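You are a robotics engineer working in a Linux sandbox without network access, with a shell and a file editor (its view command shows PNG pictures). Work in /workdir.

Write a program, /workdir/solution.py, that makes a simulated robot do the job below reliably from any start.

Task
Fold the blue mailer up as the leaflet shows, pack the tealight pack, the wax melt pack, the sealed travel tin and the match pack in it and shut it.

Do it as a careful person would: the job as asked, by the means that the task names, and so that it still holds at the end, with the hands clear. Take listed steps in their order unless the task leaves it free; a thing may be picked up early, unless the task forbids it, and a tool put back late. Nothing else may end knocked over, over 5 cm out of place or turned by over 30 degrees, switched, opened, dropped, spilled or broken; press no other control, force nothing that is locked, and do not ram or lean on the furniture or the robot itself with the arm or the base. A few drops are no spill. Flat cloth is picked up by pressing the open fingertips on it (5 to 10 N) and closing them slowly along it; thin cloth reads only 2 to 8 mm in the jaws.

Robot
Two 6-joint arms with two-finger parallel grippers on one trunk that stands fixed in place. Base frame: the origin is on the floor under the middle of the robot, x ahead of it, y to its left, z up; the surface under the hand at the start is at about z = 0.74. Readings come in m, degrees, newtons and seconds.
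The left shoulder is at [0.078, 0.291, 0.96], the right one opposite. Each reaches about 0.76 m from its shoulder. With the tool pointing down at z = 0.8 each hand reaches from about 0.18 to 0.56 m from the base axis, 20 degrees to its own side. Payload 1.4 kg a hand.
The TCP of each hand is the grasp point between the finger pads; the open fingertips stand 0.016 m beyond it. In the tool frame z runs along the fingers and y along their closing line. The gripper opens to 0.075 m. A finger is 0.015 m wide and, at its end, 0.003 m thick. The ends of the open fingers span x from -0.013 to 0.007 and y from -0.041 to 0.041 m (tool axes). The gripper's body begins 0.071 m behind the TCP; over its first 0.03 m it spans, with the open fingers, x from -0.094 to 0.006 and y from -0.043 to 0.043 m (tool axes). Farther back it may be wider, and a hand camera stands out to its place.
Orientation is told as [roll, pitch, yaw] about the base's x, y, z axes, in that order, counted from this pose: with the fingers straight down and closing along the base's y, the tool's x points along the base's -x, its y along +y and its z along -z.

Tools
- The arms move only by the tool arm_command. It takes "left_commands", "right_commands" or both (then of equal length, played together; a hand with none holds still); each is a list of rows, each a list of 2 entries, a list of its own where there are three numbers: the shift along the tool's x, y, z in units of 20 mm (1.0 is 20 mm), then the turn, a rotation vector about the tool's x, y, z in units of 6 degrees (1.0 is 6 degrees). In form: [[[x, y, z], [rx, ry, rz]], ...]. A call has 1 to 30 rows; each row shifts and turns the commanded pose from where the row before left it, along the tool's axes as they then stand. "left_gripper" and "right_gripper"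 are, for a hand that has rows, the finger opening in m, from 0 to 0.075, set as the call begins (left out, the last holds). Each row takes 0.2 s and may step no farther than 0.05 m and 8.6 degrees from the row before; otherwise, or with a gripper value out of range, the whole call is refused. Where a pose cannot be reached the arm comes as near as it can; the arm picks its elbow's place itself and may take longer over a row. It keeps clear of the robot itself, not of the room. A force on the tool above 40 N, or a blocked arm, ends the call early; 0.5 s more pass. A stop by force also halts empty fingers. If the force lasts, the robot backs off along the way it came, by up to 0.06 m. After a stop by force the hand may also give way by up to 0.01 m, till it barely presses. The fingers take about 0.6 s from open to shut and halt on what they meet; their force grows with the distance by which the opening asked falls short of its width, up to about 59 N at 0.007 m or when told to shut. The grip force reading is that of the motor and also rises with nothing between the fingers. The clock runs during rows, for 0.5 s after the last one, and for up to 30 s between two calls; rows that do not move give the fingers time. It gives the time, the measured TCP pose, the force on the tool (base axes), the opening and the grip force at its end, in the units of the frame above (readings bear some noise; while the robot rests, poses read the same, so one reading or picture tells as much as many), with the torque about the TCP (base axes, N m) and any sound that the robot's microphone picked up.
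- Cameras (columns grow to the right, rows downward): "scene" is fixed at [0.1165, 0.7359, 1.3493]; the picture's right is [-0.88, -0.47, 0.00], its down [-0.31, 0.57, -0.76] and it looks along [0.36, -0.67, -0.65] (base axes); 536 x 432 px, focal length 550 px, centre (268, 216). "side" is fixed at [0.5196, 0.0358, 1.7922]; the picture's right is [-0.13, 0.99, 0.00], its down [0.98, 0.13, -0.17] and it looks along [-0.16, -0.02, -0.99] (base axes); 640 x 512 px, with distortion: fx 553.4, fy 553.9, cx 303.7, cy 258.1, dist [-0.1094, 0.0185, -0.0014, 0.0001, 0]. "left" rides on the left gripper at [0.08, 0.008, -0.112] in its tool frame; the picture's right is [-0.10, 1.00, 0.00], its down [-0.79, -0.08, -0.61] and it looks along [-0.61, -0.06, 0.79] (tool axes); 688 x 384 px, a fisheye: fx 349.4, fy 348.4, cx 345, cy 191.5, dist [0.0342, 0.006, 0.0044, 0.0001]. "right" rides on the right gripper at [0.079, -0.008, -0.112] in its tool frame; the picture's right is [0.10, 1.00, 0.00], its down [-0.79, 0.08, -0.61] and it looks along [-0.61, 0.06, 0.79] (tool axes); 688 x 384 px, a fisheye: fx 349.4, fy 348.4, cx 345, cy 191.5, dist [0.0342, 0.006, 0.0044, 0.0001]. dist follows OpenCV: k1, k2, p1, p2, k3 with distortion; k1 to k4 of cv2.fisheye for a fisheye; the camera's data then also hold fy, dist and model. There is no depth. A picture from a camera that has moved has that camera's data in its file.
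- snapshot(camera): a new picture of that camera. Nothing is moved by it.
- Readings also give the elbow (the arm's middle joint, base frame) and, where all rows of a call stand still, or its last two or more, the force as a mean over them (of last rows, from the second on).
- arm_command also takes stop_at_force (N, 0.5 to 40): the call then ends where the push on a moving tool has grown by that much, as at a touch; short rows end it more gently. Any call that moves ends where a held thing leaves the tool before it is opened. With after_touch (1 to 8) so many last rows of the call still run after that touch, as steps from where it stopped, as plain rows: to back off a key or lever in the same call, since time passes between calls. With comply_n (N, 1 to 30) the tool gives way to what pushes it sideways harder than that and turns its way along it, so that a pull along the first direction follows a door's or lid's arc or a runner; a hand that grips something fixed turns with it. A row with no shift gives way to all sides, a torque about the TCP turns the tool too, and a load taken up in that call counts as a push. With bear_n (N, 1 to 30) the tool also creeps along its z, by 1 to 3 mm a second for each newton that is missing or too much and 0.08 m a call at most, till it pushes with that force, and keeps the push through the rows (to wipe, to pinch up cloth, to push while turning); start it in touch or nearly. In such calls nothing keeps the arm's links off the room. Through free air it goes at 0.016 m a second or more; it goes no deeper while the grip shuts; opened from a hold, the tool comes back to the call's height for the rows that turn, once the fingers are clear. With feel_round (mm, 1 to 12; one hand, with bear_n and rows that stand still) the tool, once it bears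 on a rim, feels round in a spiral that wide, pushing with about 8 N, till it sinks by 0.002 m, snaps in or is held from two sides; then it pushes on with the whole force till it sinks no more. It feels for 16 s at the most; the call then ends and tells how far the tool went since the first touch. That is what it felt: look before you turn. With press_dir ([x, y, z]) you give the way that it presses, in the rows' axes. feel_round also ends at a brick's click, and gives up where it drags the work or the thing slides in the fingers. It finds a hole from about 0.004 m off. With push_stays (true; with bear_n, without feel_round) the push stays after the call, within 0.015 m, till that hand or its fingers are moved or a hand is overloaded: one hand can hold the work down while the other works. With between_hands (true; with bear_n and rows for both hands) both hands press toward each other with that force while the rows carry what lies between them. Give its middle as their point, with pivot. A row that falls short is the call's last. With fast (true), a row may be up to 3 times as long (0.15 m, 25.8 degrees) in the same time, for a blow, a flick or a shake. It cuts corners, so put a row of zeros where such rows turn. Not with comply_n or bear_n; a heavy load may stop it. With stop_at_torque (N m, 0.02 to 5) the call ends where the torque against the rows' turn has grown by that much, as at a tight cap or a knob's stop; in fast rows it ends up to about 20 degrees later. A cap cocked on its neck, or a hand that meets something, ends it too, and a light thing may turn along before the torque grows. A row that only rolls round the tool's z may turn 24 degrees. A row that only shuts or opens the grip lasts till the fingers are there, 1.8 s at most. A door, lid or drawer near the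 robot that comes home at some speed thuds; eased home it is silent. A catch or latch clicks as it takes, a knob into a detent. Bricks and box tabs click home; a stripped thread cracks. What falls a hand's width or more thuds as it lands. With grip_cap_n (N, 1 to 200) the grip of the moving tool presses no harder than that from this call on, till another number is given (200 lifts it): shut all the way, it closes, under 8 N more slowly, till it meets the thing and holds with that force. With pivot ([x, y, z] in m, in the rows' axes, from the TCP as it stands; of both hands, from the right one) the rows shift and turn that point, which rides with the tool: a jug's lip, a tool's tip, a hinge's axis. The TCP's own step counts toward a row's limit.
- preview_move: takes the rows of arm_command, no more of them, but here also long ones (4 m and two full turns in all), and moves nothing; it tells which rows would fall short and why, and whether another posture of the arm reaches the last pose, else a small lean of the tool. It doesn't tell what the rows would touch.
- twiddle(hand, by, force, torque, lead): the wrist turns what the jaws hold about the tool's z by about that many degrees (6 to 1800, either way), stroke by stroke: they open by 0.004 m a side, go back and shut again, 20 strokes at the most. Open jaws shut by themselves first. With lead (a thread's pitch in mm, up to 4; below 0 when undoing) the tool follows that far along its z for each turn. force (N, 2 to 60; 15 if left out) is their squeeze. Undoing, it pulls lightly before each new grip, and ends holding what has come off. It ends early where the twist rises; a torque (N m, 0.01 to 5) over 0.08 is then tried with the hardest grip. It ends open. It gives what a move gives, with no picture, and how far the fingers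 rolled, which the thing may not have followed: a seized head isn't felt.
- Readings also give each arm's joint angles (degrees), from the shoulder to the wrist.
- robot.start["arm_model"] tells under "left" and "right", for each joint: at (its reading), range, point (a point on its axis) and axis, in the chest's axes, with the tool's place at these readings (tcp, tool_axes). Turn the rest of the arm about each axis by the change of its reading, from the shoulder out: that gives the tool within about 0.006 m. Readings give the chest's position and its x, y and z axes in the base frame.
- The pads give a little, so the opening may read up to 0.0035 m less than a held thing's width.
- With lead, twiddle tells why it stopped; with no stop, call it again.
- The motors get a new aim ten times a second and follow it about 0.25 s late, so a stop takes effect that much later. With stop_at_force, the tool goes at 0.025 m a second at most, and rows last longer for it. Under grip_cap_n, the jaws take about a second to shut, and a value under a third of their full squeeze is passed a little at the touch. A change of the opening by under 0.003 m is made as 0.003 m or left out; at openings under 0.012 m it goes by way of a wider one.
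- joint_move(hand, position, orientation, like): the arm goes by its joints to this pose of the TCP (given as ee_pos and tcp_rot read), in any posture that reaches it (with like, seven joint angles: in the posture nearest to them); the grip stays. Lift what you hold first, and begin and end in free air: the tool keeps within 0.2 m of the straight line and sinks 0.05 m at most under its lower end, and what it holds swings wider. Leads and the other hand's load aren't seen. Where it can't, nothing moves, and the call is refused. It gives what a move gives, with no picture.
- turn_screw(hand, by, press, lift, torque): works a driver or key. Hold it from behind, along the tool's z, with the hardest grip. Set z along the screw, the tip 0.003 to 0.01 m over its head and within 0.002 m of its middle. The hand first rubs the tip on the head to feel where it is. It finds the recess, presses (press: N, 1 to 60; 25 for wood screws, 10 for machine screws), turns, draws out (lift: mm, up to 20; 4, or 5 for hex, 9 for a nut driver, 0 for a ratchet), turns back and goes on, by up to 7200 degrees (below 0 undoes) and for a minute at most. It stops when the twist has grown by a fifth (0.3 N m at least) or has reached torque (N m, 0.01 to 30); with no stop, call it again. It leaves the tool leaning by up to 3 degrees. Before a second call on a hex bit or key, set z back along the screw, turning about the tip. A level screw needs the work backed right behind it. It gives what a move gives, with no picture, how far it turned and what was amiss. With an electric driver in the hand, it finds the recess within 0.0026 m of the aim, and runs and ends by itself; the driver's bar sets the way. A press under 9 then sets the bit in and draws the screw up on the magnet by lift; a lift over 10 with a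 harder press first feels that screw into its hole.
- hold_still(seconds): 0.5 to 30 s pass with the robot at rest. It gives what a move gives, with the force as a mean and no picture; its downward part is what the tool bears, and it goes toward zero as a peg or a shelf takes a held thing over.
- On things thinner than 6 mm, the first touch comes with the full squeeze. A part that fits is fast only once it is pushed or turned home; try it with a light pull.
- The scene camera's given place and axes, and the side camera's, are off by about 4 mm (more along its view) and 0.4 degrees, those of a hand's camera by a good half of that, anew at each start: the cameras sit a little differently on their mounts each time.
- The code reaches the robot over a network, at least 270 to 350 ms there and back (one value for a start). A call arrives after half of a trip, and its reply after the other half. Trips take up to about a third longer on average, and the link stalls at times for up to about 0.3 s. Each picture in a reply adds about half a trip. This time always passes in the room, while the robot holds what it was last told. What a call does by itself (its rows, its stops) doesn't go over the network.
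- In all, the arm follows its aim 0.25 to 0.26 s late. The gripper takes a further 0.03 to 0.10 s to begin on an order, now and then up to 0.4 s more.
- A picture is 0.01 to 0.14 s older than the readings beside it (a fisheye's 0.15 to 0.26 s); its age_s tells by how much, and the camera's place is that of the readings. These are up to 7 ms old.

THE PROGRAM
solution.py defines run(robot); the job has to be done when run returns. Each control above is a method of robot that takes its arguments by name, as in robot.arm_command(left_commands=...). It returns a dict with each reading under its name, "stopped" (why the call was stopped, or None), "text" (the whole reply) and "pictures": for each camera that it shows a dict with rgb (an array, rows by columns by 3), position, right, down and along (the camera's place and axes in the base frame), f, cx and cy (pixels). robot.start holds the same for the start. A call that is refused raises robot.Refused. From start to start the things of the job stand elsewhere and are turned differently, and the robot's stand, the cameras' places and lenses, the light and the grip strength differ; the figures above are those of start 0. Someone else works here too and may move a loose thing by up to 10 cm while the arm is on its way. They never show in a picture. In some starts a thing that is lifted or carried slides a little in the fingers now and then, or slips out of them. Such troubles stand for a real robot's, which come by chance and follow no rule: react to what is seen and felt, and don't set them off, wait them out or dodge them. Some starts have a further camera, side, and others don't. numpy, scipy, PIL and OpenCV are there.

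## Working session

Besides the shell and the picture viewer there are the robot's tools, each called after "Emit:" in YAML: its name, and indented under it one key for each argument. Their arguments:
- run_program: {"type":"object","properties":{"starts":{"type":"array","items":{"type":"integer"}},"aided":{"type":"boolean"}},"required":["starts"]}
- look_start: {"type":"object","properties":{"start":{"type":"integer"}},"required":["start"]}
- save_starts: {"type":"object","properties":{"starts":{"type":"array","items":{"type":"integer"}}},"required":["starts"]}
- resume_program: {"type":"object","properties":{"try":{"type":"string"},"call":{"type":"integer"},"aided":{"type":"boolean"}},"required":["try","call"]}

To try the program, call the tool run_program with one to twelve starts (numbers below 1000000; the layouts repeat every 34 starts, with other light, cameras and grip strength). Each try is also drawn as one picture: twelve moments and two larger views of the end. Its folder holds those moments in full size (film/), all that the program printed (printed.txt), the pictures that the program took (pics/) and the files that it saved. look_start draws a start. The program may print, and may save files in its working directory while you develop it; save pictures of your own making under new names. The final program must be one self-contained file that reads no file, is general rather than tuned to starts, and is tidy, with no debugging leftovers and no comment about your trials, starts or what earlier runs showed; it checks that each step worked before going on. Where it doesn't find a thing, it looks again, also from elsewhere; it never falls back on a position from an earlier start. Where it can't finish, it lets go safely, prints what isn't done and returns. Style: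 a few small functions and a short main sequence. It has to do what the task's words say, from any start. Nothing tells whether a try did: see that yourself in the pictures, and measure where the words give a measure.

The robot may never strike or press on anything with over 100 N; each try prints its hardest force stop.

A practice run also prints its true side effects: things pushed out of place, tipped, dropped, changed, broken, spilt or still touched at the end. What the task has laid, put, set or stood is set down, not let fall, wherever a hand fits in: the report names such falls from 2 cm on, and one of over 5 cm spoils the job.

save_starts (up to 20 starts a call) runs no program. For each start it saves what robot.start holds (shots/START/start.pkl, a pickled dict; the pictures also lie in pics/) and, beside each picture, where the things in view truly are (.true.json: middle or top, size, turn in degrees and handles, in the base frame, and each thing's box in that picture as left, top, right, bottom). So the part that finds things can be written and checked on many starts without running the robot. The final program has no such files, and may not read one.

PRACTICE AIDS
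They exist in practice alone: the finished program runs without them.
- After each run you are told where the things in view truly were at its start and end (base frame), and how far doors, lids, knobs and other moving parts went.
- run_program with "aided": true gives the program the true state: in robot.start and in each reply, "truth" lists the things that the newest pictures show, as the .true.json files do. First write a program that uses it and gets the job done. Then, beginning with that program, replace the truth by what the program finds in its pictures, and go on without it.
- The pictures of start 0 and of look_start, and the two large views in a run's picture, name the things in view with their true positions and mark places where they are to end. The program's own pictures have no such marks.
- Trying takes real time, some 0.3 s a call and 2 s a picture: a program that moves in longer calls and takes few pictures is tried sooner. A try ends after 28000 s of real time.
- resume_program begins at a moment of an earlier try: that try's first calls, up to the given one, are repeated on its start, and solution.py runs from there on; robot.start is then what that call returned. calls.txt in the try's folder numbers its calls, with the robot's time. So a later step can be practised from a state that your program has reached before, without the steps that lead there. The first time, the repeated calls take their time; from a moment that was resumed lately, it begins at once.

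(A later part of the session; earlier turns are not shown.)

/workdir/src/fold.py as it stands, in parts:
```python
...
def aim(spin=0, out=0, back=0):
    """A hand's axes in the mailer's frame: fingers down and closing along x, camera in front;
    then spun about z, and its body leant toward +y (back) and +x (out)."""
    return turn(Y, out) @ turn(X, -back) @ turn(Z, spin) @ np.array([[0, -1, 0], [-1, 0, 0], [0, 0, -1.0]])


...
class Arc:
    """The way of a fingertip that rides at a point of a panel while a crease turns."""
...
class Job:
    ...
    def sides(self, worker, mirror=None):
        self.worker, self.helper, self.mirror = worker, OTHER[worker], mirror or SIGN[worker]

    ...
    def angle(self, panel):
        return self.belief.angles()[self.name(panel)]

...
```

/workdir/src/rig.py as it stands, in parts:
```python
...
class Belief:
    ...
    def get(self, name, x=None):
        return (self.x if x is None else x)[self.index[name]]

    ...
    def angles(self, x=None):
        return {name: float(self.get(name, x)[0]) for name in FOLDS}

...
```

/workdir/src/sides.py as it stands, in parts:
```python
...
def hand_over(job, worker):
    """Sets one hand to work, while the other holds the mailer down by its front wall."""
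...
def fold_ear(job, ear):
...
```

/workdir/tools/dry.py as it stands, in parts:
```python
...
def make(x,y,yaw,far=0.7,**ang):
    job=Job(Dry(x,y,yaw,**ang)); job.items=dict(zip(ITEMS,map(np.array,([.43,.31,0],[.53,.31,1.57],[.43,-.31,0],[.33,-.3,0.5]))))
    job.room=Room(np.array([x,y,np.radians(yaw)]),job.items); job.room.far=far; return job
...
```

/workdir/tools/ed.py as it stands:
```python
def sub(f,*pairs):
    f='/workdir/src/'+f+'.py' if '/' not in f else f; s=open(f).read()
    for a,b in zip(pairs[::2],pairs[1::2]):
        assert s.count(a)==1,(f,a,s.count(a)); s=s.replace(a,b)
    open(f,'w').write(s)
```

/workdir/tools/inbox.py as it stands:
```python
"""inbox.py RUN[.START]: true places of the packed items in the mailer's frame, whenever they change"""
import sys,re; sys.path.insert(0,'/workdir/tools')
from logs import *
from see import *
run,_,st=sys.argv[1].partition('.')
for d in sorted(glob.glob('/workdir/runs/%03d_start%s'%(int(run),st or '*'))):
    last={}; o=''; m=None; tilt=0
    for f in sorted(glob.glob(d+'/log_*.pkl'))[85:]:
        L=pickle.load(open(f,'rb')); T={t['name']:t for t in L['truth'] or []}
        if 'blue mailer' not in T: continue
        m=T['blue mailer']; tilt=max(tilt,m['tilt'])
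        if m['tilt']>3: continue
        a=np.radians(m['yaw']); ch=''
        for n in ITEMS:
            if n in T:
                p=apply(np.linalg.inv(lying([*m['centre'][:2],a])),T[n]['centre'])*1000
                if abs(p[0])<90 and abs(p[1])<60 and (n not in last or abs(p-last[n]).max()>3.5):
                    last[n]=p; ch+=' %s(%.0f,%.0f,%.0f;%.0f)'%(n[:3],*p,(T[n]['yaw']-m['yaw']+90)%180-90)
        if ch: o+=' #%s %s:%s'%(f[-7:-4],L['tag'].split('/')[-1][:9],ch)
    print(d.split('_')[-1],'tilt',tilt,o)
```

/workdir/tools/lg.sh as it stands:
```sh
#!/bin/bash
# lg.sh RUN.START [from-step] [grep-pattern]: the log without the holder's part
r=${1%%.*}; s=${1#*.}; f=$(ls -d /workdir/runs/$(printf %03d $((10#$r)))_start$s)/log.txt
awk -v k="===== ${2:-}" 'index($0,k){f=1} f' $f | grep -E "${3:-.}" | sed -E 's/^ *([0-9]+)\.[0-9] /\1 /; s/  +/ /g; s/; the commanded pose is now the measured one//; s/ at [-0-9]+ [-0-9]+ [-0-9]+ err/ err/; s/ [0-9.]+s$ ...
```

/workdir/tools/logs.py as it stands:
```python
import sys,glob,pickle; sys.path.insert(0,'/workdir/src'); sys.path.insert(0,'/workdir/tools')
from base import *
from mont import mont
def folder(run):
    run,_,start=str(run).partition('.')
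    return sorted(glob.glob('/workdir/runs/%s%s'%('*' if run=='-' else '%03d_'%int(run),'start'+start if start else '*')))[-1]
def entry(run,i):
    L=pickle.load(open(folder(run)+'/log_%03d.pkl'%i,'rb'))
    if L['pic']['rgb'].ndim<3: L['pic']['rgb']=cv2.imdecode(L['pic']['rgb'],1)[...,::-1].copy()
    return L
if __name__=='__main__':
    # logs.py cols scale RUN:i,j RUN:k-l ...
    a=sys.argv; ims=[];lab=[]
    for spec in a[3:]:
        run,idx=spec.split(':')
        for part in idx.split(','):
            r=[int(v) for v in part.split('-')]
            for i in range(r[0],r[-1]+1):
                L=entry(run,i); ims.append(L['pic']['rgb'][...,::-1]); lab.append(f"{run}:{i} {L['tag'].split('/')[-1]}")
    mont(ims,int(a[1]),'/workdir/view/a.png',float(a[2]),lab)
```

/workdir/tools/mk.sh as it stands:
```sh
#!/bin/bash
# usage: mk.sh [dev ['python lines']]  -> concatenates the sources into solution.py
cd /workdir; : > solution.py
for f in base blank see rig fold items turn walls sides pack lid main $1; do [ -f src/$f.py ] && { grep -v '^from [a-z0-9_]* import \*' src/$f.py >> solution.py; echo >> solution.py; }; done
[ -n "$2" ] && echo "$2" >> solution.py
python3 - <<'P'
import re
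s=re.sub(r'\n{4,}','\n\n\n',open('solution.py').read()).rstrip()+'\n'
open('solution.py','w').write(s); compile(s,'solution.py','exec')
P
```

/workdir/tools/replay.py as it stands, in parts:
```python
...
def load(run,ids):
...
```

```bash
cd /workdir; python3 - <<'E'
import sys; sys.path.insert(0,'tools')
from ed import sub
sub('sides',"lambda a: aim(*(np.interp(a, knots, lean) for lean in leans)), back=86)","lambda a: aim(*(np.interp(a, knots, lean) for lean in leans)), back=np.clip(job.angle('back'), 74, 86))",
"""        for ear in ('bear', 'fear'):
            for _ in range(2):
                if job.belief.angles()[ear + worker] < 55:
                    hand_over(job, worker)
                    fold_ear(job, ear)
            if job.belief.angles()[ear + worker] < 55:""","""        for ear, least in (('bear', 85), ('fear', 65)):
            for _ in range(2):
                if job.belief.angles()[ear + worker] < least:
                    hand_over(job, worker)
                    fold_ear(job, ear)
            if job.belief.angles()[ear + worker] < least - 10:""")
sub('pack',"TIN: (44, 26, -15), 'match pack': (42, -23, 4)}","TIN: (44, 28, -15), 'match pack': (42, -25, 4)}")
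E
cat > /tmp/d13.py <<'E'
import sys; sys.path.insert(0,'/workdir/tools')
from dry import *
import sides
for believed,true in ((86,86),(74,74),(74,80)):
    print('believed',believed,'true',true)
    job=make(0.392,0,-90,back=true,front=90,lid=0,bearR=-15,bearL=-15)
    sides.back_ear_arc=lambda job,knots,leans:Arc(job,'bear',(134,74,-5),lambda a:aim(*(np.interp(a,knots,l) for l in leans)),back=believed)
    job.rig.on=False; hand_over(job,'R'); job.rig.on=True
    fold_ear(job,'bear')
E
python3 /tmp/d13.py 2>&1 | cut -c1-200; python3 tools/ang.py 69 'fold_ear$|face_robot$' back | cut -c1-200
```

```text
believed 86 true 86
 6 fetch_back_ear:30 L front:f=0(@0) R bearR:f=9(@1) R low=25(rail) R stand=27(rail@1)
 7 fetch_back_ear:31 L front:f=0(@0) R bearR:f=0(@0) R low=24(rail) R outerR:f=10(@3)
 8 fetch_back_ear:31 L front:f=0(@0) R bearR:f=0(@0) R low=24(rail) R outerR:f=11(@0)
 9 fetch_back_ear:31 L front:f=0(@0) R bearR:f=0(@0) R low=24(rail)
10 fetch_back_ear:32 L front:f=0(@0) R low=24(rail)
11 fold_ear:41 L front:f=0(@0) R outerR:f=10(@1)
12 fold_ear:42 L front:f=0(@0) R outerR:f=10(@0)
13 fold_ear:42 L front:f=0(@0) LR=36(f+1/rail@3) R base:f=11(@3) R bearR:f=0(@0) cmdLR=46(rail/rail@3)
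14 fold_ear:43 L front:f=0(@0) LR=27(f+1/rail@0) R back:f=10(@0) R base:f=10(@0) R bearR:f=0(@0) R lid:rail=7(@0) R wingR:rail=5(@0) cmdLR=47(rail/rail@0)
15 fold_ear:45 L front:f=0(@0) LR=39(rail/rail@0) R base:f=11(@0) R bearR:f=0(@0) R outerR:f=11(@2)
believed 74 true 74
 6 fetch_back_ear:30 L front:f=0(@0) R bearR:f=3(@1) R low=17(rail) R stand=21(rail@1)
 7 fetch_back_ear:31 L front:f=0(@0) R bearR:f=0(@0) R low=18(rail) R outerR:f=10(@3)
 8 fetch_back_ear:31 L front:f=0(@0) R bearR:f=0(@0) R low=26(rail)
 9 fetch_back_ear:31 L front:f=0(@0) R bearR:f=0(@0)
10 fetch_back_ear:32 L front:f=0(@0)
11 fold_ear:41 L front:f=0(@0)
12 fold_ear:42 L front:f=0(@0)
13 fold_ear:42 L front:f=0(@0) LR=33(rail/rail@3) R bearR:f=0(@0) cmdLR=48(rail/rail@3)
14 fold_ear:43 L front:f=0(@0) LR=27(f+1/rail@0) R back:f=9(@0) R bearR:f=0(@0) cmdLR=48(rail/rail@0)
15 fold_ear:45 L front:f=0(@0) LR=37(rail/rail@0) R bearR:f=0(@0)
believed 74 true 80
 6 fetch_back_ear:30 L front:f=0(@0) R bearR:f=6(@1) R low=17(rail) R stand=21(rail@1)
 7 fetch_back_ear:31 L front:f=0(@0) R bearR:f=0(@0) R low=18(rail) R outerR:f=10(@3)
 8 fetch_back_ear:31 L front:f=0(@0) R bearR:f=0(@0) R low=26(rail)
 9 fetch_back_ear:31 L front:f=0(@0) R bearR:f=0(@0)
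10 fetch_back_ear:32 L front:f=0(@0)
11 fold_ear:41 L front:f=0(@0)
12 fold_ear:42 L front:f=0(@0)
13 fold_ear:42 L front:f=0(@0) LR=33(rail/rail@3) R bearR:f=0(@0) cmdLR=48(rail/rail@3)
14 fold_ear:43 L front:f=0(@0) LR=27(f+1/rail@0) R back:f=8(@0) R bearR:f=0(@0) R wingR:rail=11(@0) cmdLR=48(rail/rail@0)
15 fold_ear:45 L front:f=0(@0) LR=37(rail/rail@0) R bearR:f=0(@0)
start1  [face_robo 78(78)] [fold_ear 80(?)] [fold_ear 80(75)] [fold_ear 77(?)] [fold_ear 77(?)]
start15  [face_robo 86(84)] [fold_ear 75(?)] [fold_ear 75(74)] [fold_ear 70(?)] [fold_ear 70(?)]
start17  [face_robo 85(80)] [fold_ear 73(?)] [fold_ear 72(?)] [fold_ear 83(?)] [fold_ear 83(?)]
start19  [face_robo 86(83)] [fold_ear 76(?)] [fold_ear 76(?)] [fold_ear 68(?)] [fold_ear 68(?)] [face_robo 89(?)]
start20  [face_robo 84(80)] [fold_ear 75(?)] [fold_ear 75(?)] [fold_ear 74(?)] [fold_ear 74(?)] [face_robo 89(89)]
start21  [face_robo 84(82)] [fold_ear 70(?)] [fold_ear 70(69)] [fold_ear 73(?)] [fold_ear 73(?)]
start22  [face_robo 85(82)] [fold_ear 71(?)] [fold_ear 71(70)] [fold_ear 75(?)] [fold_ear 75(?)] [face_robo 89(89)]
start23  [face_robo 90(87)] [fold_ear 78(?)] [fold_ear 78(?)] [fold_ear 72(?)] [fold_ear 72(?)]
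start25  [face_robo 71(71)] [fold_ear 74(?)] [fold_ear 74(?)] [fold_ear 74(?)] [fold_ear 74(?)] [face_robo 88(89)]
start27  [face_robo 85(82)] [fold_ear 73(?)] [fold_ear 73(72)] [fold_ear 76(?)] [fold_ear 76(?)] [face_robo 90(89)]
start28  [face_robo 85(83)] [fold_ear 74(?)] [fold_ear 68(?)] [fold_ear 68(67)] [fold_ear 74(?)] [fold_ear 74(?)] [face_robo 89(89)]
start7  [face_robo 84(81)] [fold_ear 74(?)] [fold_ear 74(?)] [fold_ear 73(?)] [fold_ear 73(?)] [face_robo 89(89)]
```

```bash
cd /workdir; ls runs/069_start22/state_*; tools/mk.sh dev 'DEV.resume="069_start22"; DEV.peeks=("bring_lid_down","press_lid"); DEV.cams=("side",)'
```

```text
runs/069_start22/state_fold_ears_c114.pkl
runs/069_start22/state_fold_flaps_c373.pkl
runs/069_start22/state_fold_sides_c200.pkl
runs/069_start22/state_lay_out_c32.pkl
runs/069_start22/state_pack_items_c281.pkl
runs/069_start22/state_raise_back_c44.pkl
runs/069_start22/state_raise_front_c89.pkl
runs/069_start22/state_shut_lid_c448.pkl
```

Emit:
resume_program:
  try: "069_start22"
  call: 448
  aided: true

```text
start 22: the program ran to its end; ended at 870 s after 56 calls; force stops 0; side effects: none; picture: runs/070_start22/film.png
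truly, at the start (base frame, m): blue mailer middle [0.482, -0.111, 0.741], turned 40.0 degrees; tealight pack middle [0.39, 0.343, 0.749], turned -53.0 degrees; blue mailer inside top [0.479, -0.108, 0.743], turned 40.0 degrees; wax melt pack middle [0.536, 0.276, 0.749], turned 137.0 degrees; sealed travel tin middle [0.385, -0.356, 0.75], turned -143.0 degrees; match pack middle [0.662, -0.305, 0.748], turned 161.0 degrees; blue mailer tuck flap middle [0.316, 0.085, 0.741], turned to -0.0 degrees (shut 90.0, open 0.0); blue mailer lid middle [0.369, 0.022, 0.741], turned to -0.0 degrees (shut 90.0, open 0.0); blue mailer right lid wing middle [0.447, 0.09, 0.741], turned to 0.0 degrees (shut 90.0, open 0.0); blue mailer left lid wing middle [0.289, -0.044, 0.741], turned to 0.0 degrees (shut 90.0, open 0.0); blue mailer back wall middle [0.425, -0.044, 0.741], turned to -0.0 degrees (shut 90.0, open 0.0); blue mailer left back ear middle [0.337, -0.12, 0.741], turned to 0.0 degrees (shut 90.0, open 0.0); blue mailer left inner wall middle [0.339, -0.232, 0.741], turned to 0.0 degrees (shut 90.0, open 0.0); blue mailer right back ear middle [0.514, 0.03, 0.741], turned to 0.0 degrees (shut 90.0, open 0.0); blue mailer left wall top middle [0.364, -0.211, 0.741], turned to 0.0 degrees (shut 90.0, open 0.0); blue mailer left outer wall middle [0.388, -0.19, 0.741], turned to -0.0 degrees (shut 90.0, open 0.0)
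truly, at the end (base frame, m): blue votive cup middle [0.39, -0.51, 0.766], turned -90.0 degrees; blue mailer left wall top middle [0.418, 0.098, 0.8], turned to 80.7 degrees (shut 90.0, open 0.0); blue mailer right wall top middle [0.41, -0.082, 0.8], turned to 81.8 degrees (shut 90.0, open 0.0); blue mailer left outer wall middle [0.418, 0.101, 0.771], turned to 89.6 degrees (shut 90.0, open 0.0); blue mailer left inner wall middle [0.418, 0.094, 0.772], turned to 98.5 degrees (shut 90.0, open 0.0); blue mailer right outer wall middle [0.41, -0.085, 0.771], turned to 89.6 degrees (shut 90.0, open 0.0); blue mailer right inner wall middle [0.41, -0.078, 0.772], turned to 97.4 degrees (shut 90.0, open 0.0); blue mailer right lid wing middle [0.41, -0.074, 0.776], turned to 91.2 degrees (shut 90.0, open 0.0); white votive cup middle [0.49, -0.51, 0.766], turned -90.0 degrees; green votive cup middle [0.39, -0.61, 0.766], turned -90.0 degrees; blue mailer front wall middle [0.355, 0.011, 0.77], turned to 89.2 degrees (shut 90.0, open 0.0); blue mailer tuck flap middle [0.358, 0.011, 0.769], turned to 88.5 degrees (shut 90.0, open 0.0); blue mailer lid middle [0.414, 0.008, 0.797], turned to 91.1 degrees (shut 90.0, open 0.0); red votive cup middle [0.49, -0.61, 0.766], turned -90.0 degrees; blue mailer back wall middle [0.472, 0.005, 0.771], turned to 91.2 degrees (shut 90.0, open 0.0)
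truly, parts that move: blue mailer tuck flap turns from 90 (shut) to 0 (open) degrees: -0 at the start, -0 to 121 on the way, 88.5 at the end; blue mailer lid turns from 90 (shut) to 0 (open) degrees: -0 at the start, -9.7 to 91.1 on the way, 91.1 at the end; blue mailer right lid wing turns from 90 (shut) to 0 (open) degrees: 0 at the start, 0 to 172 on the way, 91.2 at the end; blue mailer left lid wing turns from 90 (shut) to 0 (open) degrees: 0 at the start, -1.1 to 172 on the way, 91.7 at the end; blue mailer back wall turns from 90 (shut) to 0 (open) degrees: -0 at the start, -0 to 147.7 on the way, 91.2 at the end; blue mailer left back ear turns from 90 (shut) to 0 (open) degrees: 0 at the start, -31.4 to 171.3 on the way, 89.5 at the end; blue mailer left inner wall turns from 90 (shut) to 0 (open) degrees: 0 at the start, 0 to 111.4 on the way, 98.5 at the end; blue mailer right back ear turns from 90 (shut) to 0 (open) degrees: 0 at the start, -31.4 to 172 on the way, 89.5 at the end
resumed shut_lid 448 clock 799.0 799.0 ee off 0.0002
END 865.0
```

```bash
cd /workdir; W=170 tools/lg.sh 70.22 shut_lid | cut -c1-170 | grep -v "wedge" | sed -n '6,60p'; python3 - <<'E'
import pickle,glob,sys
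for f in sorted(glob.glob('/workdir/runs/070_start22/log_*.pkl')):
    L=pickle.load(open(f,'rb'))
    T={t['name']:t for t in L['truth'] or []}
    m=T.get('blue mailer')
    print(f[-7:-4],'%.0f'%L['clock'],m and (m['centre'],m['yaw'],m['tilt']),[(n[12:],t['now']) for n,t in T.items() if n[12:] in('lid','tuck flap','left lid wing','right lid wing','front wall')],[(n[:3],[round(c*1000) for c in t['centre']]) for n,t in T.items() if n[:3] in('tea','wax','sea','mat')])
E
```

```text
808 c455 steady | R -84 -47 65 e -4 4 5 F 2.8 -0.3 -8.5 w0.0
808 c458 #7 LOOK steady n310 ag0.90 err -5 -1 0
813 c459 bring_lid_down | L -5 56 228 e -2 -1 2 F 0.9 -0.6 -0.1 w45.1 | R -85 -46 64 e -4 5 4 F 2.7 -0.5 -8.7 w0.0
813 c460 #8 PEEK err -5 -1 0
817 c461 bring_lid_down | L -2 24 149 e 2 0 -6 F 0.4 1.7 -3.4 w45.2 | R -85 -46 64 e -4 6 4 F 2.4 -1.4 -8.8 w0.0
817 c462 #9 PEEK err -5 -1 0 lid=-0(20) tuck=57(113)
819 c463 bring_lid_down | L -2 18 143 e 1 0 -4 F 0.2 1.8 -3.4 w45.2 | R -85 -46 64 e -4 6 4 F 2.3 -1.5 -8.8 w0.0
819 c464 #10 PEEK err -5 -1 0 lid=-0(24) tuck=57(116)
821 c465 bring_lid_down | L -3 10 138 e 1 -1 -6 F 0.8 1.3 -2.3 w45.2 | R -85 -46 64 e -4 6 4 F 2.3 -1.4 -8.8 w0.0
821 c466 #11 PEEK err -5 -1 0 lid=-0(27)
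823 c467 bring_lid_down | L -3 6 134 e -0 -0 -6 F 0.5 1.5 -2.0 w45.2 | R -85 -46 64 e -4 6 4 F 2.3 -1.4 -8.8 w0.0
823 c468 #12 PEEK err -5 -1 0
824 c469 bring_lid_down | L -2 5 132 e 1 2 -2 F 0.1 1.5 -3.0 w40.4 | R -85 -46 64 e -4 6 4 F 2.3 -1.4 -8.8 w0.0
824 c470 #13 PEEK err -5 -1 0
826 c471 bring_lid_down | L -2 1 128 e 1 1 -3 F 0.6 0.9 -2.3 w40.4 | R -85 -46 64 e -4 6 4 F 2.5 -1.2 -8.8 w0.0
826 c472 #14 PEEK err -5 -1 0 lid=-0(31) tuck=57(119)
828 c473 bring_lid_down | L -2 -4 124 e 1 2 -2 F 0.3 1.3 -2.4 w40.4 | R -85 -46 64 e -4 5 4 F 2.5 -1.2 -8.8 w0.0
828 c474 #15 PEEK err -5 -1 0 lid=-0(34)
830 c475 bring_lid_down | L -3 -11 118 e 0 2 -1 F 0.2 1.1 -2.1 w40.4 | R -85 -46 64 e -4 6 4 F 2.5 -1.0 -8.7 w0.0
830 c476 #16 PEEK err -5 -1 0 lid=-0(40)
833 c477 bring_lid_down | R -169 -51 93 e 1 0 3 F -1.5 -1.7 0.2 w0.0
833 c478 #17 PEEK err -5 -1 0
836 c479 bring_lid_down | L -3 -17 108 e 0 2 -0 F 0.5 0.1 -1.3 w39.8
836 c480 #18 PEEK err -5 -1 0 lid=-0(46)
838 c481 bring_lid_down | L -2 -22 100 e 1 3 -0 F 0.1 0.2 -1.4 w40.0
838 c482 #19 PEEK err -5 -1 0 lid=-0(52)
840 c483 bring_lid_down | L -3 -26 94 e 1 3 2 F -0.5 1.6 -3.0 w39.6
840 c484 #20 PEEK err -6 -1 0 lid=-0(57)
842 c485 bring_lid_down | L -3 -29 85 e 0 2 2 F -0.6 1.4 -2.9 w39.9
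842 c486 #21 PEEK err -6 -1 0 lid=-0(63)
844 c487 bring_lid_down | L -2 -30 79 e 1 2 1 F 0.2 0.4 -2.1 w40.0
844 c488 #22 PEEK err -7 -1 0 lid=-0(67)
847 c489 bring_lid_down | L 1 -40 74 e 4 -5 -8 F 0.4 -0.8 -1.3 w39.5
847 c490 #23 PEEK err -6 -2 1 lid=-0(81) tuck=57(98)
849 c491 press_lid | L 3 -46 71 e 6 1 -11 F 1.6 -1.3 0.2 w63.6
849 c492 #24 PEEK err -7 -2 1
854 c493 press_lid | L 3 -49 60 e 7 1 -6 F -0.3 -2.7 -9.6 w63.4
854 c494 #25 PEEK err -7 -2 1 lid=-0(91) tuck=57(88)
860 c495 press_lid | L -4 -36 179 e -0 1 -5 F 0.8 -0.3 1.8 w63.4
860 c496 #26 PEEK err -7 -2 1
865 c497 fly | L 319 -136 172 e -1 2 -3 F 0.1 -0.4 2.1 w63.4 | R -340 -116 172 e 0 -0 -2 F -0.3 -0.2 2.1 w0.0
865 c501 #30 LOOK shut_lid n516 ag0.96 err -4 -1 0 tuck=80(88)
865 c504 #33 PEEK end at 410 7 -93 front=92(89) back=89(91) lid=88(91) tuck=80(88) outerL=90(90) topL=80(81) innerL=99(98) fearL=90(?) bearL=90(?) wingL=90(?) outerR=89(9
001 801 ([0.411, 0.006, 0.741], -92.0, 0) [('left lid wing', 91.7), ('right lid wing', 91.2)] [('tea', [444, 36, 752]), ('wax', [393, 37, 752]), ('sea', [442, -38, 753]), ('mat', [390, -33, 751])]
002 804 ([0.411, 0.006, 0.741], -92.0, 0) [('right lid wing', 91.2), ('front wall', 90.1), ('left lid wing', 91.7), ('lid', -1.1)] [('tea', [444, 36, 752]), ('wax', [393, 37, 752]), ('sea', [442, -38, 753]), ('mat', [390, -33, 751])]
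003 804 ([0.411, 0.006, 0.741], -92.0, 0) [('right lid wing', 91.2), ('front wall', 90.1), ('left lid wing', 91.7), ('lid', -1.1)] [('tea', [444, 36, 752]), ('wax', [393, 37, 752]), ('sea', [442, -38, 753]), ('mat', [390, -33, 751])]
004 804 ([0.411, 0.006, 0.741], -92.0, 0) [('right lid wing', 91.2), ('front wall', 90.1), ('left lid wing', 91.7), ('lid', -1.1), ('tuck flap', 57.5)] [('tea', [444, 36, 752]), ('wax', [393, 37, 752]), ('sea', [442, -38, 753]), ('mat', [390, -33, 751])]
005 809 ([0.412, 0.007, 0.741], -92.0, 0) [('right lid wing', 91.2), ('front wall', 90.1), ('lid', -1.0), ('left lid wing', 91.7), ('tuck flap', 57.5)] [('tea', [445, 37, 753]), ('wax', [393, 38, 752]), ('sea', [443, -37, 753]), ('mat', [390, -32, 751])]
006 809 ([0.412, 0.007, 0.741], -92.0, 0) [('right lid wing', 91.2), ('front wall', 90.1), ('lid', -1.0), ('left lid wing', 91.7), ('tuck flap', 57.5)] [('tea', [445, 37, 753]), ('wax', [393, 38, 752]), ('sea', [443, -37, 753]), ('mat', [390, -32, 751])]
007 809 ([0.412, 0.007, 0.741], -92.0, 0) [('right lid wing', 91.2), ('front wall', 90.1), ('lid', -1.0), ('left lid wing', 91.7), ('tuck flap', 57.5)] [('tea', [445, 37, 753]), ('wax', [393, 38, 752]), ('sea', [443, -37, 753]), ('mat', [390, -32, 751])]
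008 813 ([0.412, 0.007, 0.741], -92.0, 0) [('tuck flap', 57.5), ('right lid wing', 91.2), ('front wall', 90.1), ('lid', -1.0), ('left lid wing', 91.7)] [('tea', [445, 37, 752]), ('wax', [393, 38, 752]), ('sea', [443, -37, 753]), ('mat', [390, -32, 751])]
009 817 ([0.412, 0.007, 0.741], -92.0, 0) [('tuck flap', 113.3), ('lid', 19.5), ('right lid wing', 91.2), ('left lid wing', 91.7), ('front wall', 90.1)] [('tea', [445, 37, 752]), ('wax', [393, 38, 752]), ('sea', [443, -37, 753]), ('mat', [390, -32, 751])]
010 819 ([0.412, 0.007, 0.741], -92.0, 0) [('tuck flap', 116.2), ('lid', 23.9), ('right lid wing', 91.2), ('left lid wing', 91.7), ('front wall', 90.1)] [('tea', [445, 37, 752]), ('wax', [393, 38, 752]), ('sea', [443, -37, 753]), ('mat', [390, -32, 751])]
011 821 ([0.412, 0.007, 0.741], -92.0, 0) [('tuck flap', 116.1), ('lid', 26.8), ('right lid wing', 91.2), ('left lid wing', 91.7), ('front wall', 90.1)] [('tea', [445, 37, 752]), ('wax', [393, 38, 752]), ('sea', [443, -37, 753]), ('mat', [390, -32, 751])]
012 823 ([0.412, 0.007, 0.741], -92.0, 0) [('tuck flap', 114.8), ('lid', 26.8), ('right lid wing', 91.2), ('left lid wing', 91.7), ('front wall', 90.1)] [('tea', [445, 37, 752]), ('wax', [393, 38, 752]), ('sea', [443, -37, 753]), ('mat', [390, -32, 751])]
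013 825 ([0.412, 0.007, 0.741], -92.0, 0) [('tuck flap', 118.5), ('lid', 27.1), ('right lid wing', 91.2), ('left lid wing', 91.7), ('front wall', 90.1)] [('tea', [445, 37, 752]), ('wax', [393, 38, 752]), ('sea', [443, -37, 753]), ('mat', [390, -32, 751])]
014 827 ([0.412, 0.007, 0.741], -92.0, 0) [('tuck flap', 119.3), ('lid', 30.6), ('right lid wing', 91.2), ('left lid wing', 91.7), ('front wall', 90.1)] [('tea', [445, 37, 752]), ('wax', [393, 38, 752]), ('sea', [443, -37, 753]), ('mat', [390, -32, 751])]
015 828 ([0.412, 0.007, 0.741], -92.0, 0) [('tuck flap', 119.4), ('lid', 34.3), ('right lid wing', 91.2), ('left lid wing', 91.7), ('front wall', 90.1)] [('tea', [445, 37, 752]), ('wax', [393, 38, 752]), ('sea', [443, -37, 753]), ('mat', [390, -32, 751])]
016 830 ([0.412, 0.007, 0.741], -92.0, 0) [('tuck flap', 119.4), ('lid', 39.8), ('right lid wing', 91.2), ('left lid wing', 91.7), ('front wall', 90.1)] [('tea', [445, 37, 752]), ('wax', [393, 38, 752]), ('sea', [442, -37, 753]), ('mat', [390, -32, 751])]
017 834 ([0.412, 0.007, 0.741], -92.0, 0) [('tuck flap', 121.0), ('lid', 39.2), ('left lid wing', 91.7), ('right lid wing', 91.2), ('front wall', 90.1)] [('tea', [445, 37, 752]), ('wax', [393, 38, 752]), ('sea', [443, -37, 753]), ('mat', [390, -32, 751])]
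018 836 ([0.412, 0.007, 0.741], -92.0, 0) [('tuck flap', 120.5), ('lid', 46.3), ('left lid wing', 91.7), ('front wall', 90.1), ('right lid wing', 91.2)] [('tea', [445, 37, 752]), ('wax', [393, 38, 752]), ('sea', [443, -37, 753]), ('mat', [390, -32, 751])]
019 838 ([0.412, 0.007, 0.741], -92.0, 0) [('tuck flap', 120.2), ('lid', 52.4), ('front wall', 90.1), ('left lid wing', 91.7), ('right lid wing', 91.2)] [('tea', [445, 37, 752]), ('wax', [394, 38, 752]), ('sea', [443, -37, 753]), ('mat', [391, -32, 751])]
020 840 ([0.413, 0.007, 0.741], -92.0, 0) [('tuck flap', 120.2), ('lid', 57.1), ('front wall', 90.1), ('left lid wing', 91.7), ('right lid wing', 91.2)] [('tea', [445, 37, 752]), ('wax', [394, 38, 752]), ('sea', [443, -37, 753]), ('mat', [391, -32, 751])]
021 842 ([0.413, 0.007, 0.741], -92.0, 0) [('tuck flap', 119.3), ('lid', 62.8), ('front wall', 90.1), ('left lid wing', 91.7), ('right lid wing', 91.2)] [('tea', [445, 37, 752]), ('wax', [394, 38, 752]), ('sea', [443, -37, 753]), ('mat', [391, -32, 751])]
022 844 ([0.414, 0.007, 0.741], -92.0, 0) [('tuck flap', 118.6), ('lid', 66.8), ('front wall', 90.1), ('left lid wing', 91.7), ('right lid wing', 91.2)] [('tea', [446, 37, 752]), ('wax', [395, 38, 752]), ('sea', [444, -38, 753]), ('mat', [392, -32, 751])]
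023 847 ([0.413, 0.008, 0.741], -93.0, 0) [('tuck flap', 97.5), ('lid', 81.1), ('front wall', 90.0), ('left lid wing', 91.7), ('right lid wing', 91.2)] [('tea', [445, 38, 752]), ('wax', [394, 39, 752]), ('sea', [443, -37, 753]), ('mat', [390, -31, 751])]
024 849 ([0.414, 0.008, 0.741], -93.0, 0) [('tuck flap', 95.6), ('lid', 83.4), ('front wall', 89.7), ('left lid wing', 91.7), ('right lid wing', 91.2)] [('tea', [446, 38, 752]), ('wax', [394, 40, 752]), ('sea', [443, -36, 753]), ('mat', [391, -31, 751])]
025 854 ([0.414, 0.008, 0.741], -93.0, 0) [('front wall', 89.1), ('tuck flap', 88.5), ('lid', 91.1), ('left lid wing', 91.7), ('right lid wing', 91.2)] [('tea', [446, 38, 752]), ('wax', [394, 40, 752]), ('sea', [443, -36, 753]), ('mat', [391, -31, 751])]
026 861 ([0.414, 0.008, 0.741], -93.0, 0) [('right lid wing', 91.2), ('lid', 91.1), ('front wall', 89.2), ('tuck flap', 88.5), ('left lid wing', 91.7)] [('tea', [446, 38, 752]), ('wax', [394, 39, 752]), ('sea', [443, -36, 753]), ('mat', [391, -31, 751])]
027 865 ([0.414, 0.008, 0.741], -93.0, 0) [('left lid wing', 91.7), ('right lid wing', 91.2), ('front wall', 89.2), ('tuck flap', 88.5), ('lid', 91.1)] [('tea', [446, 38, 752])]
028 865 None [('left lid wing', 91.7), ('right lid wing', 91.2), ('front wall', 89.2), ('tuck flap', 88.5), ('lid', 91.1)] []
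029 865 None [('right lid wing', 91.2), ('front wall', 89.2), ('tuck flap', 88.5), ('lid', 91.1)] []
030 865 None [('right lid wing', 91.2), ('front wall', 89.2), ('tuck flap', 88.5), ('lid', 91.1)] []
031 865 None [('right lid wing', 91.2), ('front wall', 89.2), ('tuck flap', 88.5), ('lid', 91.1)] []
032 865 None [('right lid wing', 91.2), ('front wall', 89.2), ('tuck flap', 88.5), ('lid', 91.1)] []
033 865 None [('right lid wing', 91.2), ('front wall', 89.2), ('tuck flap', 88.5), ('lid', 91.1)] []
```

```bash
cd /workdir; for r in 61 66 68; do python3 tools/inbox.py $r | sed 's/#[0-9]* lower[^#]*//g; s/#[0-9]* in_mailer: //g' | cut -c1-400; done
```

```text
start0 tilt 0  tea(-30,-20,12;-7) tea(-30,-24,12;-8) wax(-35,32,12;-1) sea(38,-16,13;0) sea(39,-27,13;-1) mat(33,36,11;0)
start1 tilt 27  tea(-27,-19,12;-5) #124 come_over: tea(-31,-20,13;-2)
start10 tilt 0  tea(-29,-18,12;-8) tea(-31,-24,12;-8) wax(-24,31,12;-7) sea(43,-16,13;12) sea(43,-22,13;10) mat(41,33,21;-4)
start14 tilt 0  tea(-31,-19,12;-6) tea(-32,-27,12;-9) wax(-29,30,12;-1) sea(43,-17,13;16) sea(43,-24,13;17) mat(42,37,11;0)
start16 tilt 0  tea(-27,-21,12;-7) tea(-26,-27,12;-5) wax(-27,30,12;-1) sea(40,-16,23;36) sea(44,-15,13;42) mat(38,37,11;-1)
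start18 tilt 0  tea(-30,-18,12;-7) tea(-31,-24,12;-6) wax(-24,32,12;-8) sea(38,-15,13;84) sea(39,-23,13;81) mat(41,33,21;0)
start2 tilt 0 
start24 tilt 0  tea(-29,-20,12;-8) tea(-30,-24,12;-8) wax(-32,32,12;-1) sea(40,-16,13;79) sea(41,-24,13;78) mat(39,36,11;0)
start26 tilt 14 
start5 tilt 0  tea(-29,-19,12;-8) tea(-29,-27,12;-9) wax(-28,31,12;0) sea(42,-17,13;35) sea(40,-25,13;33) mat(40,34,11;0)
start7 tilt 0  tea(-27,-18,12;-9) tea(-27,-25,12;-8) wax(-25,31,12;1) sea(40,-15,22;35) sea(42,-13,13;44) mat(40,40,11;0)
start9 tilt 0 
start1 tilt 0  tea(-32,28,13;-2) tea(-31,34,12;-2) wax(-31,-18,12;-1) sea(41,26,13;-46) sea(42,30,13;-46) mat(39,-26,11;0) #172 shut_lid: sea(48,30,13;-46) mat(45,-29,11;2) #184 steady: tea(-33,29,13;-2) wax(-31,-23,12;-2) #190 shut_lid: sea(55,32,13;-45) mat(51,-29,11;2)
start11 tilt 0  tea(-32,30,13;-3) tea(-31,35,12;0) wax(-41,-19,12;-7) sea(40,22,13;-80) mat(33,-22,21;3) #188 shut_lid: tea(-35,36,12;0) wax(-43,-13,12;-7) sea(44,26,13;-79) mat(35,-18,20;2) #206 shut_lid: sea(46,31,13;-78) mat(40,-15,11;-1)
start12 tilt 0  tea(-30,28,12;-1) tea(-30,32,12;-2) wax(-30,-21,12;-4) sea(42,22,13;-16) mat(37,-22,11;-2)
start13 tilt 0  tea(-26,21,12;-1) tea(-26,30,12;-3) wax(-31,-23,12;-6) sea(46,25,13;73) mat(39,-18,21;1)
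start2 tilt 1  tea(-23,20,13;-7) tea(-21,30,12;-7) wax(-27,-21,12;-9) #114 peek: sea(7,27,58;-36) #115 regain: sea(7,25,32;-44)
start26 tilt 0 
start4 tilt 0  tea(-31,24,12;-1) wax(-23,-22,20;-5) wax(-24,-21,12;-5) sea(43,23,13;-65) mat(36,-19,21;-1)
start5 tilt 1  tea(-28,25,13;-6) wax(-31,-19,12;-9) sea(41,21,13;36) sea(41,25,13;37) mat(37,-20,21;2) #170 shut_lid: mat(37,-21,11;-1)
start6 tilt 0  tea(-31,26,13;-5) tea(-34,32,12;-5) wax(-39,-21,12;-4) sea(40,20,13;80) mat(36,-23,11;2) #177 swing: wax(-40,-25,12;-1) #180 release: tea(-37,29,12;-2) sea(40,25,13;80)
start7 tilt 0  tea(-24,17,13;-5) tea(-20,33,12;-4) wax(-31,-19,12;-8) #118 peek: sea(1,26,50;42) #119 regain: sea(-3,25,32;43)
start8 tilt 1  tea(-25,26,13;-6) tea(-24,32,12;-6) wax(-34,-21,12;-9) sea(42,23,13;-13) #116 peek: mat(0,8,56;0) #117 regain: mat(-1,8,32;0)
start9 tilt 0  tea(-28,31,12;-2) wax(-34,-20,12;-4)
start1 tilt 5  tea(-25,25,12;-1) tea(-25,31,12;-2) wax(-27,-22,12;-1) sea(39,23,13;-77) sea(41,28,13;-77) mat(41,-22,20;0) #127 release: mat(40,-23,11;-1) #133 release: sea(51,31,14;-77) mat(44,-22,12;1) #164 release: tea(-21,33,13;-1) sea(58,28,14;-75) #175 face_robo: mat(47,-21,11;0) #178 clamp_lid: wax(-25,-25,12;2) #184 release: tea(-17,33,14;0) wax(-22,-25,16;3) mat(52,-20,15;2) #188 peek: wa
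start11 tilt 1  tea(-30,31,12;0) wax(-33,-17,12;-1) sea(45,24,13;-80) mat(40,-21,11;2) #160 hover: tea(-29,34,12;0) #163 steady: sea(45,20,13;-81) #166 shut_lid: wax(-35,-21,12;1)
start15 tilt 0  tea(-31,26,12;0) tea(-32,31,12;-1) wax(-30,-20,12;-1)
start17 tilt 0 
start19 tilt 0  tea(-23,24,12;-5) wax(-28,-18,12;-5) sea(44,25,13;-89)
start2 tilt 0  tea(-24,22,12;-4) wax(-24,-21,12;-4) tea(-27,21,12;-4) sea(41,25,13;-32) mat(39,-18,21;0)
start26 tilt 2  tea(-28,28,12;-2) tea(-28,33,12;-1) wax(-30,-18,12;0) sea(43,23,13;66) mat(37,-19,21;3) #136 release: sea(47,25,14;65)
start3 tilt 0  tea(-35,30,12;-1) tea(-36,34,12;-1) wax(-36,-18,12;-1) sea(44,25,13;-30) mat(40,-18,21;2) #128 clamp_lid: mat(40,-19,11;-1) #135 regain: sea(47,24,13;-31) #166 shut_lid: tea(-32,32,12;-1) sea(51,23,13;-31) mat(44,-21,11;-2)
start6 tilt 0  tea(-30,28,12;-3) tea(-30,32,12;-2) wax(-31,-19,12;-1) sea(42,19,13;58) mat(37,-23,11;0) #140 regain: sea(46,21,13;58) mat(41,-23,11;0) #150 clamp_lid: tea(-27,31,12;-1) #171 shut_lid: sea(47,25,13;59)
start7 tilt 0  tea(-26,25,12;-3) wax(-33,-19,12;-2) sea(42,21,13;45) mat(37,-23,11;-3) #155 shut_lid: tea(-27,31,13;-4) mat(40,-23,12;-4) #174 regain: sea(46,22,13;45)
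start8 tilt 0  tea(-31,28,12;-2) tea(-31,33,12;-1) wax(-33,-20,12;-2) sea(42,22,13;-12) mat(41,-23,19;-1) #129 face_robo: mat(41,-25,11;-1) #159 shut_lid: sea(44,33,13;-3) mat(50,-11,11;10)
start9 tilt 0  tea(-30,30,12;-2) wax(-30,-18,12;-1) sea(39,22,13;-43) sea(40,26,13;-43) mat(37,-23,11;0) #133 regain: wax(-25,-20,12;1) sea(43,21,13;-43) mat(41,-23,11;0) #143 clamp_lid: tea(-29,26,12;-3)
```

```bash
cd /workdir; show(){ awk -v a=$2 -v b=$3 '{c=substr($2,2)+0; if(c>=a&&c<=b) print}' runs/069_start$1/log.txt | cut -c1-${4:-200}; }; echo == 1; show 1 165 176 330; echo == 21; show 21 44 56 260; echo == 25; show 25 128 172 260 | grep -v felt
```

```text
== 1
 302.1 c165   raise_front/slip_under_front  | R -49 2 202 e 1 2 2 F 0.1 -0.2 -0.6 w0.0
 303.8 c166   hold/hover  | R -24 19 98 e -4 -3 4 F 0.1 0.2 -1.2 w0.0
 303.8 c169 #53 LOOK hold/hover n398 ag0.99 at 393 52 189 err 1 3 1 TILT8 back=90(88) bearR=-27(-22) 0.7s
 309.5 c170   raise_front/hold  | R -21 18 8 e -1 -4 4 F -0.3 1.1 -19.2 w0.0
 312.6 c171   raise_front/sweep  | L 64 -87 32 e -4 4 -3 F -0.8 0.9 5.3 w0.0 | R -23 17 7 e -3 -5 3 F -0.2 -0.5 -24.2 w0.0
 312.6 c171     felt front 50>51.1 T4.2
 314.0 c172   raise_front/sweep  | L 65 -71 39 e -3 -1 -7 F -0.7 3.5 3.4 w0.0 | R -22 18 7 e -2 -4 3 F -0.3 -1.0 -23.9 w0.0
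 314.0 c172     felt front 80>75.9 T4.4
 314.0 c173 !! raise_front/sweep  left hand out of reach, approached as far as the arm can: row 3 (row 3: the arm would meet the other arm; short by 0.004 m and 0.0 degrees)
 315.6 c173 !! WITHDRAW a hand could not get to its place
 315.6 c174 #54 PEEK failed at 393 52 189 err 1 3 1 front=76(97) back=90(88) bearL=-29(?) bearR=-27(-22)
== 21
  71.0 c46 #21 LOOK turn_blank/lead_blank n818 ag0.98 at 434 -37 24 err 1 2 -0 0.6s
  77.1 c47   turn_blank/lead_blank  | L 154 74 2 e 4 10 2 F -3.2 -2.4 -5.1 w0.0 | R -153 -68 1 e -3 -4 1 F 3.5 1.9 -4.2 w0.0
  79.9 c48   turn_blank/lead_blank  | L 127 9 6 e -7 -3 6 F -1.9 -3.1 -6.3 w0.0 | R -178 -17 1 e 13 -2 1 F 0.8 2.6 -4.0 w0.0
  82.1 c49   turn_blank/lead_blank  | L 103 -26 7 e -8 2 7 F -1.7 -3.5 -7.3 w0.0 | R -192 21 2 e 19 -2 2 F 0.1 2.4 -3.8 w0.0
  84.9 c50   turn_blank/lead_blank  | L 121 -26 55 e -4 -1 -5 F -0.2 0.5 1.0 w0.0 | R -224 15 58 e 1 -4 -2 F -0.1 0.9 1.8 w0.0
  84.9 c53 #24 LOOK turn_blank/lead_blank n729 ag0.99 at 407 -44 -6 err 0 -0 0 0.6s
  84.9 c54 !! turn_blank/lead_blank stopped in row 3 (left hand): the arm was blocked (arm near the other arm); the commanded pose is now the measured one left hand out of reach, approached as far as the arm can: row 3 (row 3: the arm would meet the other arm;
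  88.4 c54 !! WITHDRAW stopped in row 3 (left hand): the arm was blocked (arm near the other 
  88.4 c55 #25 PEEK failed at 407 -44 -6 err 0 -0 0
== 25
 244.3 c130 #48 LOOK hold/hover n361 ag0.98 at 401 -52 351 err -9 -2 1 TILT10 back=85(83) lid=10(11) bearL=-19(-8) 0.9s
 250.5 c131   raise_front/hold  | L -20 17 5 e 0 -5 1 F 1.6 -0.3 -18.1 w0.0
 253.4 c132   raise_front/sweep  | L -20 16 3 e 0 -6 -1 F 1.9 -2.2 -22.4 w0.0 | R 63 -87 33 e -5 4 -2 F 0.6 2.3 4.3 w0.0
 254.9 c133   raise_front/sweep  | L -19 17 3 e 1 -5 -1 F 1.9 -2.7 -22.1 w0.0 | R 63 -72 40 e -5 -2 -6 F 1.1 5.1 2.2 w0.0
 256.9 c134   raise_front/sweep  | L -19 17 3 e 1 -5 -1 F 1.9 -3.2 -21.9 w0.0 | R 68 -43 46 e 0 3 1 F 0.3 5.1 -1.4 w0.0
 256.9 c135 !! raise_front/sweep  right hand out of reach, approached as far as the arm can: row 4 (row 4: the arm would meet the other arm; short by 0.006 m and 1.0 degrees)
 258.6 c135 !! WITHDRAW a hand could not get to its place
 258.6 c136 #49 PEEK failed at 401 -52 351 err -9 -2 -0 front=113(131) back=85(82) lid=10(11) bearL=-19(-8) bearR=-12(-7)
 276.1 c143   park/fly  | R -77 -294 176 e -2 -0 1 F 0.4 -0.8 -1.0 w18.0
 276.1 c143 joint_move
 280.5 c145   park/fly  | L -182 354 176 e 1 -3 1 F 0.2 -0.1 -1.2 w18.0
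 280.5 c145 joint_move
 281.6 c150 #53 LOOK attempt/regain n978 ag0.97 at 385 -33 345 err -9 -2 -0 front=74(70) 1.1s
 288.0 c151   raise_front/slip_under_front  | L 0 98 255 e 0 1 1 F 0.1 0.5 -0.3 w45.0
 292.1 c152   raise_front/slip_under_front  | L 1 200 124 e 1 -1 4 F 1.5 -0.6 -1.5 w45.0
 296.4 c153   raise_front/slip_under_front  | R 67 -93 6 e -1 -1 3 F 0.4 1.7 -1.4 w0.0
 300.4 c154   raise_front/slip_under_front  | L 0 121 245 e 0 -2 -4 F -1.1 0.2 1.4 w45.0
 302.6 c155   raise_front/slip_under_front  | L -50 0 201 e 0 0 1 F 0.3 0.4 -0.3 w0.0
 304.2 c156   hold/hover  | L -21 24 96 e -1 2 2 F -0.3 0.0 -0.3 w0.0
 304.2 c159 #56 LOOK hold/hover n398 ag0.97 at 386 -33 346 err -8 -1 1 back=73(72) 0.7s
 310.4 c160   raise_front/hold  | L -23 19 2 e -3 -3 -2 F 1.6 0.0 -17.5 w0.0
 313.3 c161   raise_front/sweep  | L -23 18 2 e -3 -4 -2 F 2.1 -2.0 -22.5 w0.0 | R 71 -75 59 e 3 16 25 F -0.6 1.2 -0.3 w0.0
 315.0 c162   raise_front/sweep  | L -23 20 2 e -3 -2 -2 F 1.9 -0.6 -18.6 w0.0 | R 70 -66 54 e 2 4 8 F -0.6 0.1 -1.2 w0.0
 316.8 c163   raise_front/sweep  | L -22 20 3 e -2 -2 -1 F 1.7 0.0 -17.6 w0.0 | R 68 -47 49 e -0 -1 4 F 0.1 1.1 -1.0 w0.0
 318.6 c164   raise_front/sweep  | L -23 19 2 e -3 -3 -2 F 1.9 -0.6 -18.2 w0.0 | R 68 -30 39 e 0 2 1 F -0.1 0.2 -0.6 w0.0
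 320.5 c165   raise_front/sweep  | L -23 18 2 e -3 -4 -2 F 1.9 -1.1 -17.7 w0.0 | R 72 -28 15 e 4 -6 -14 F -0.8 1.9 -3.1 w0.0
 324.5 c166   attempt/raise_front  | L -22 20 3 e -2 -2 -1 F 1.9 0.0 -17.6 w0.0 | R 58 -168 68 e -2 2 -2 F 0.2 -1.1 0.9 w0.0
 327.8 c167   raise_front/let_go  | L -21 21 90 e -1 -1 -4 F 0.1 0.1 1.2 w0.0
 327.8 c170 #59 LOOK attempt/raise_front n481 ag0.98 at 386 -33 345 err -8 -1 0 front=56(55) fearL=-6(-0) 0.7s
 327.8 c170 !! WITHDRAW the front wall does not stand
 327.8 c171 #60 PEEK failed at 386 -33 345 err -8 -1 0 front=56(55) back=73(72) lid=8(9) fearL=-6(-0) bearL=-8(-7) bearR=-9(?)
```

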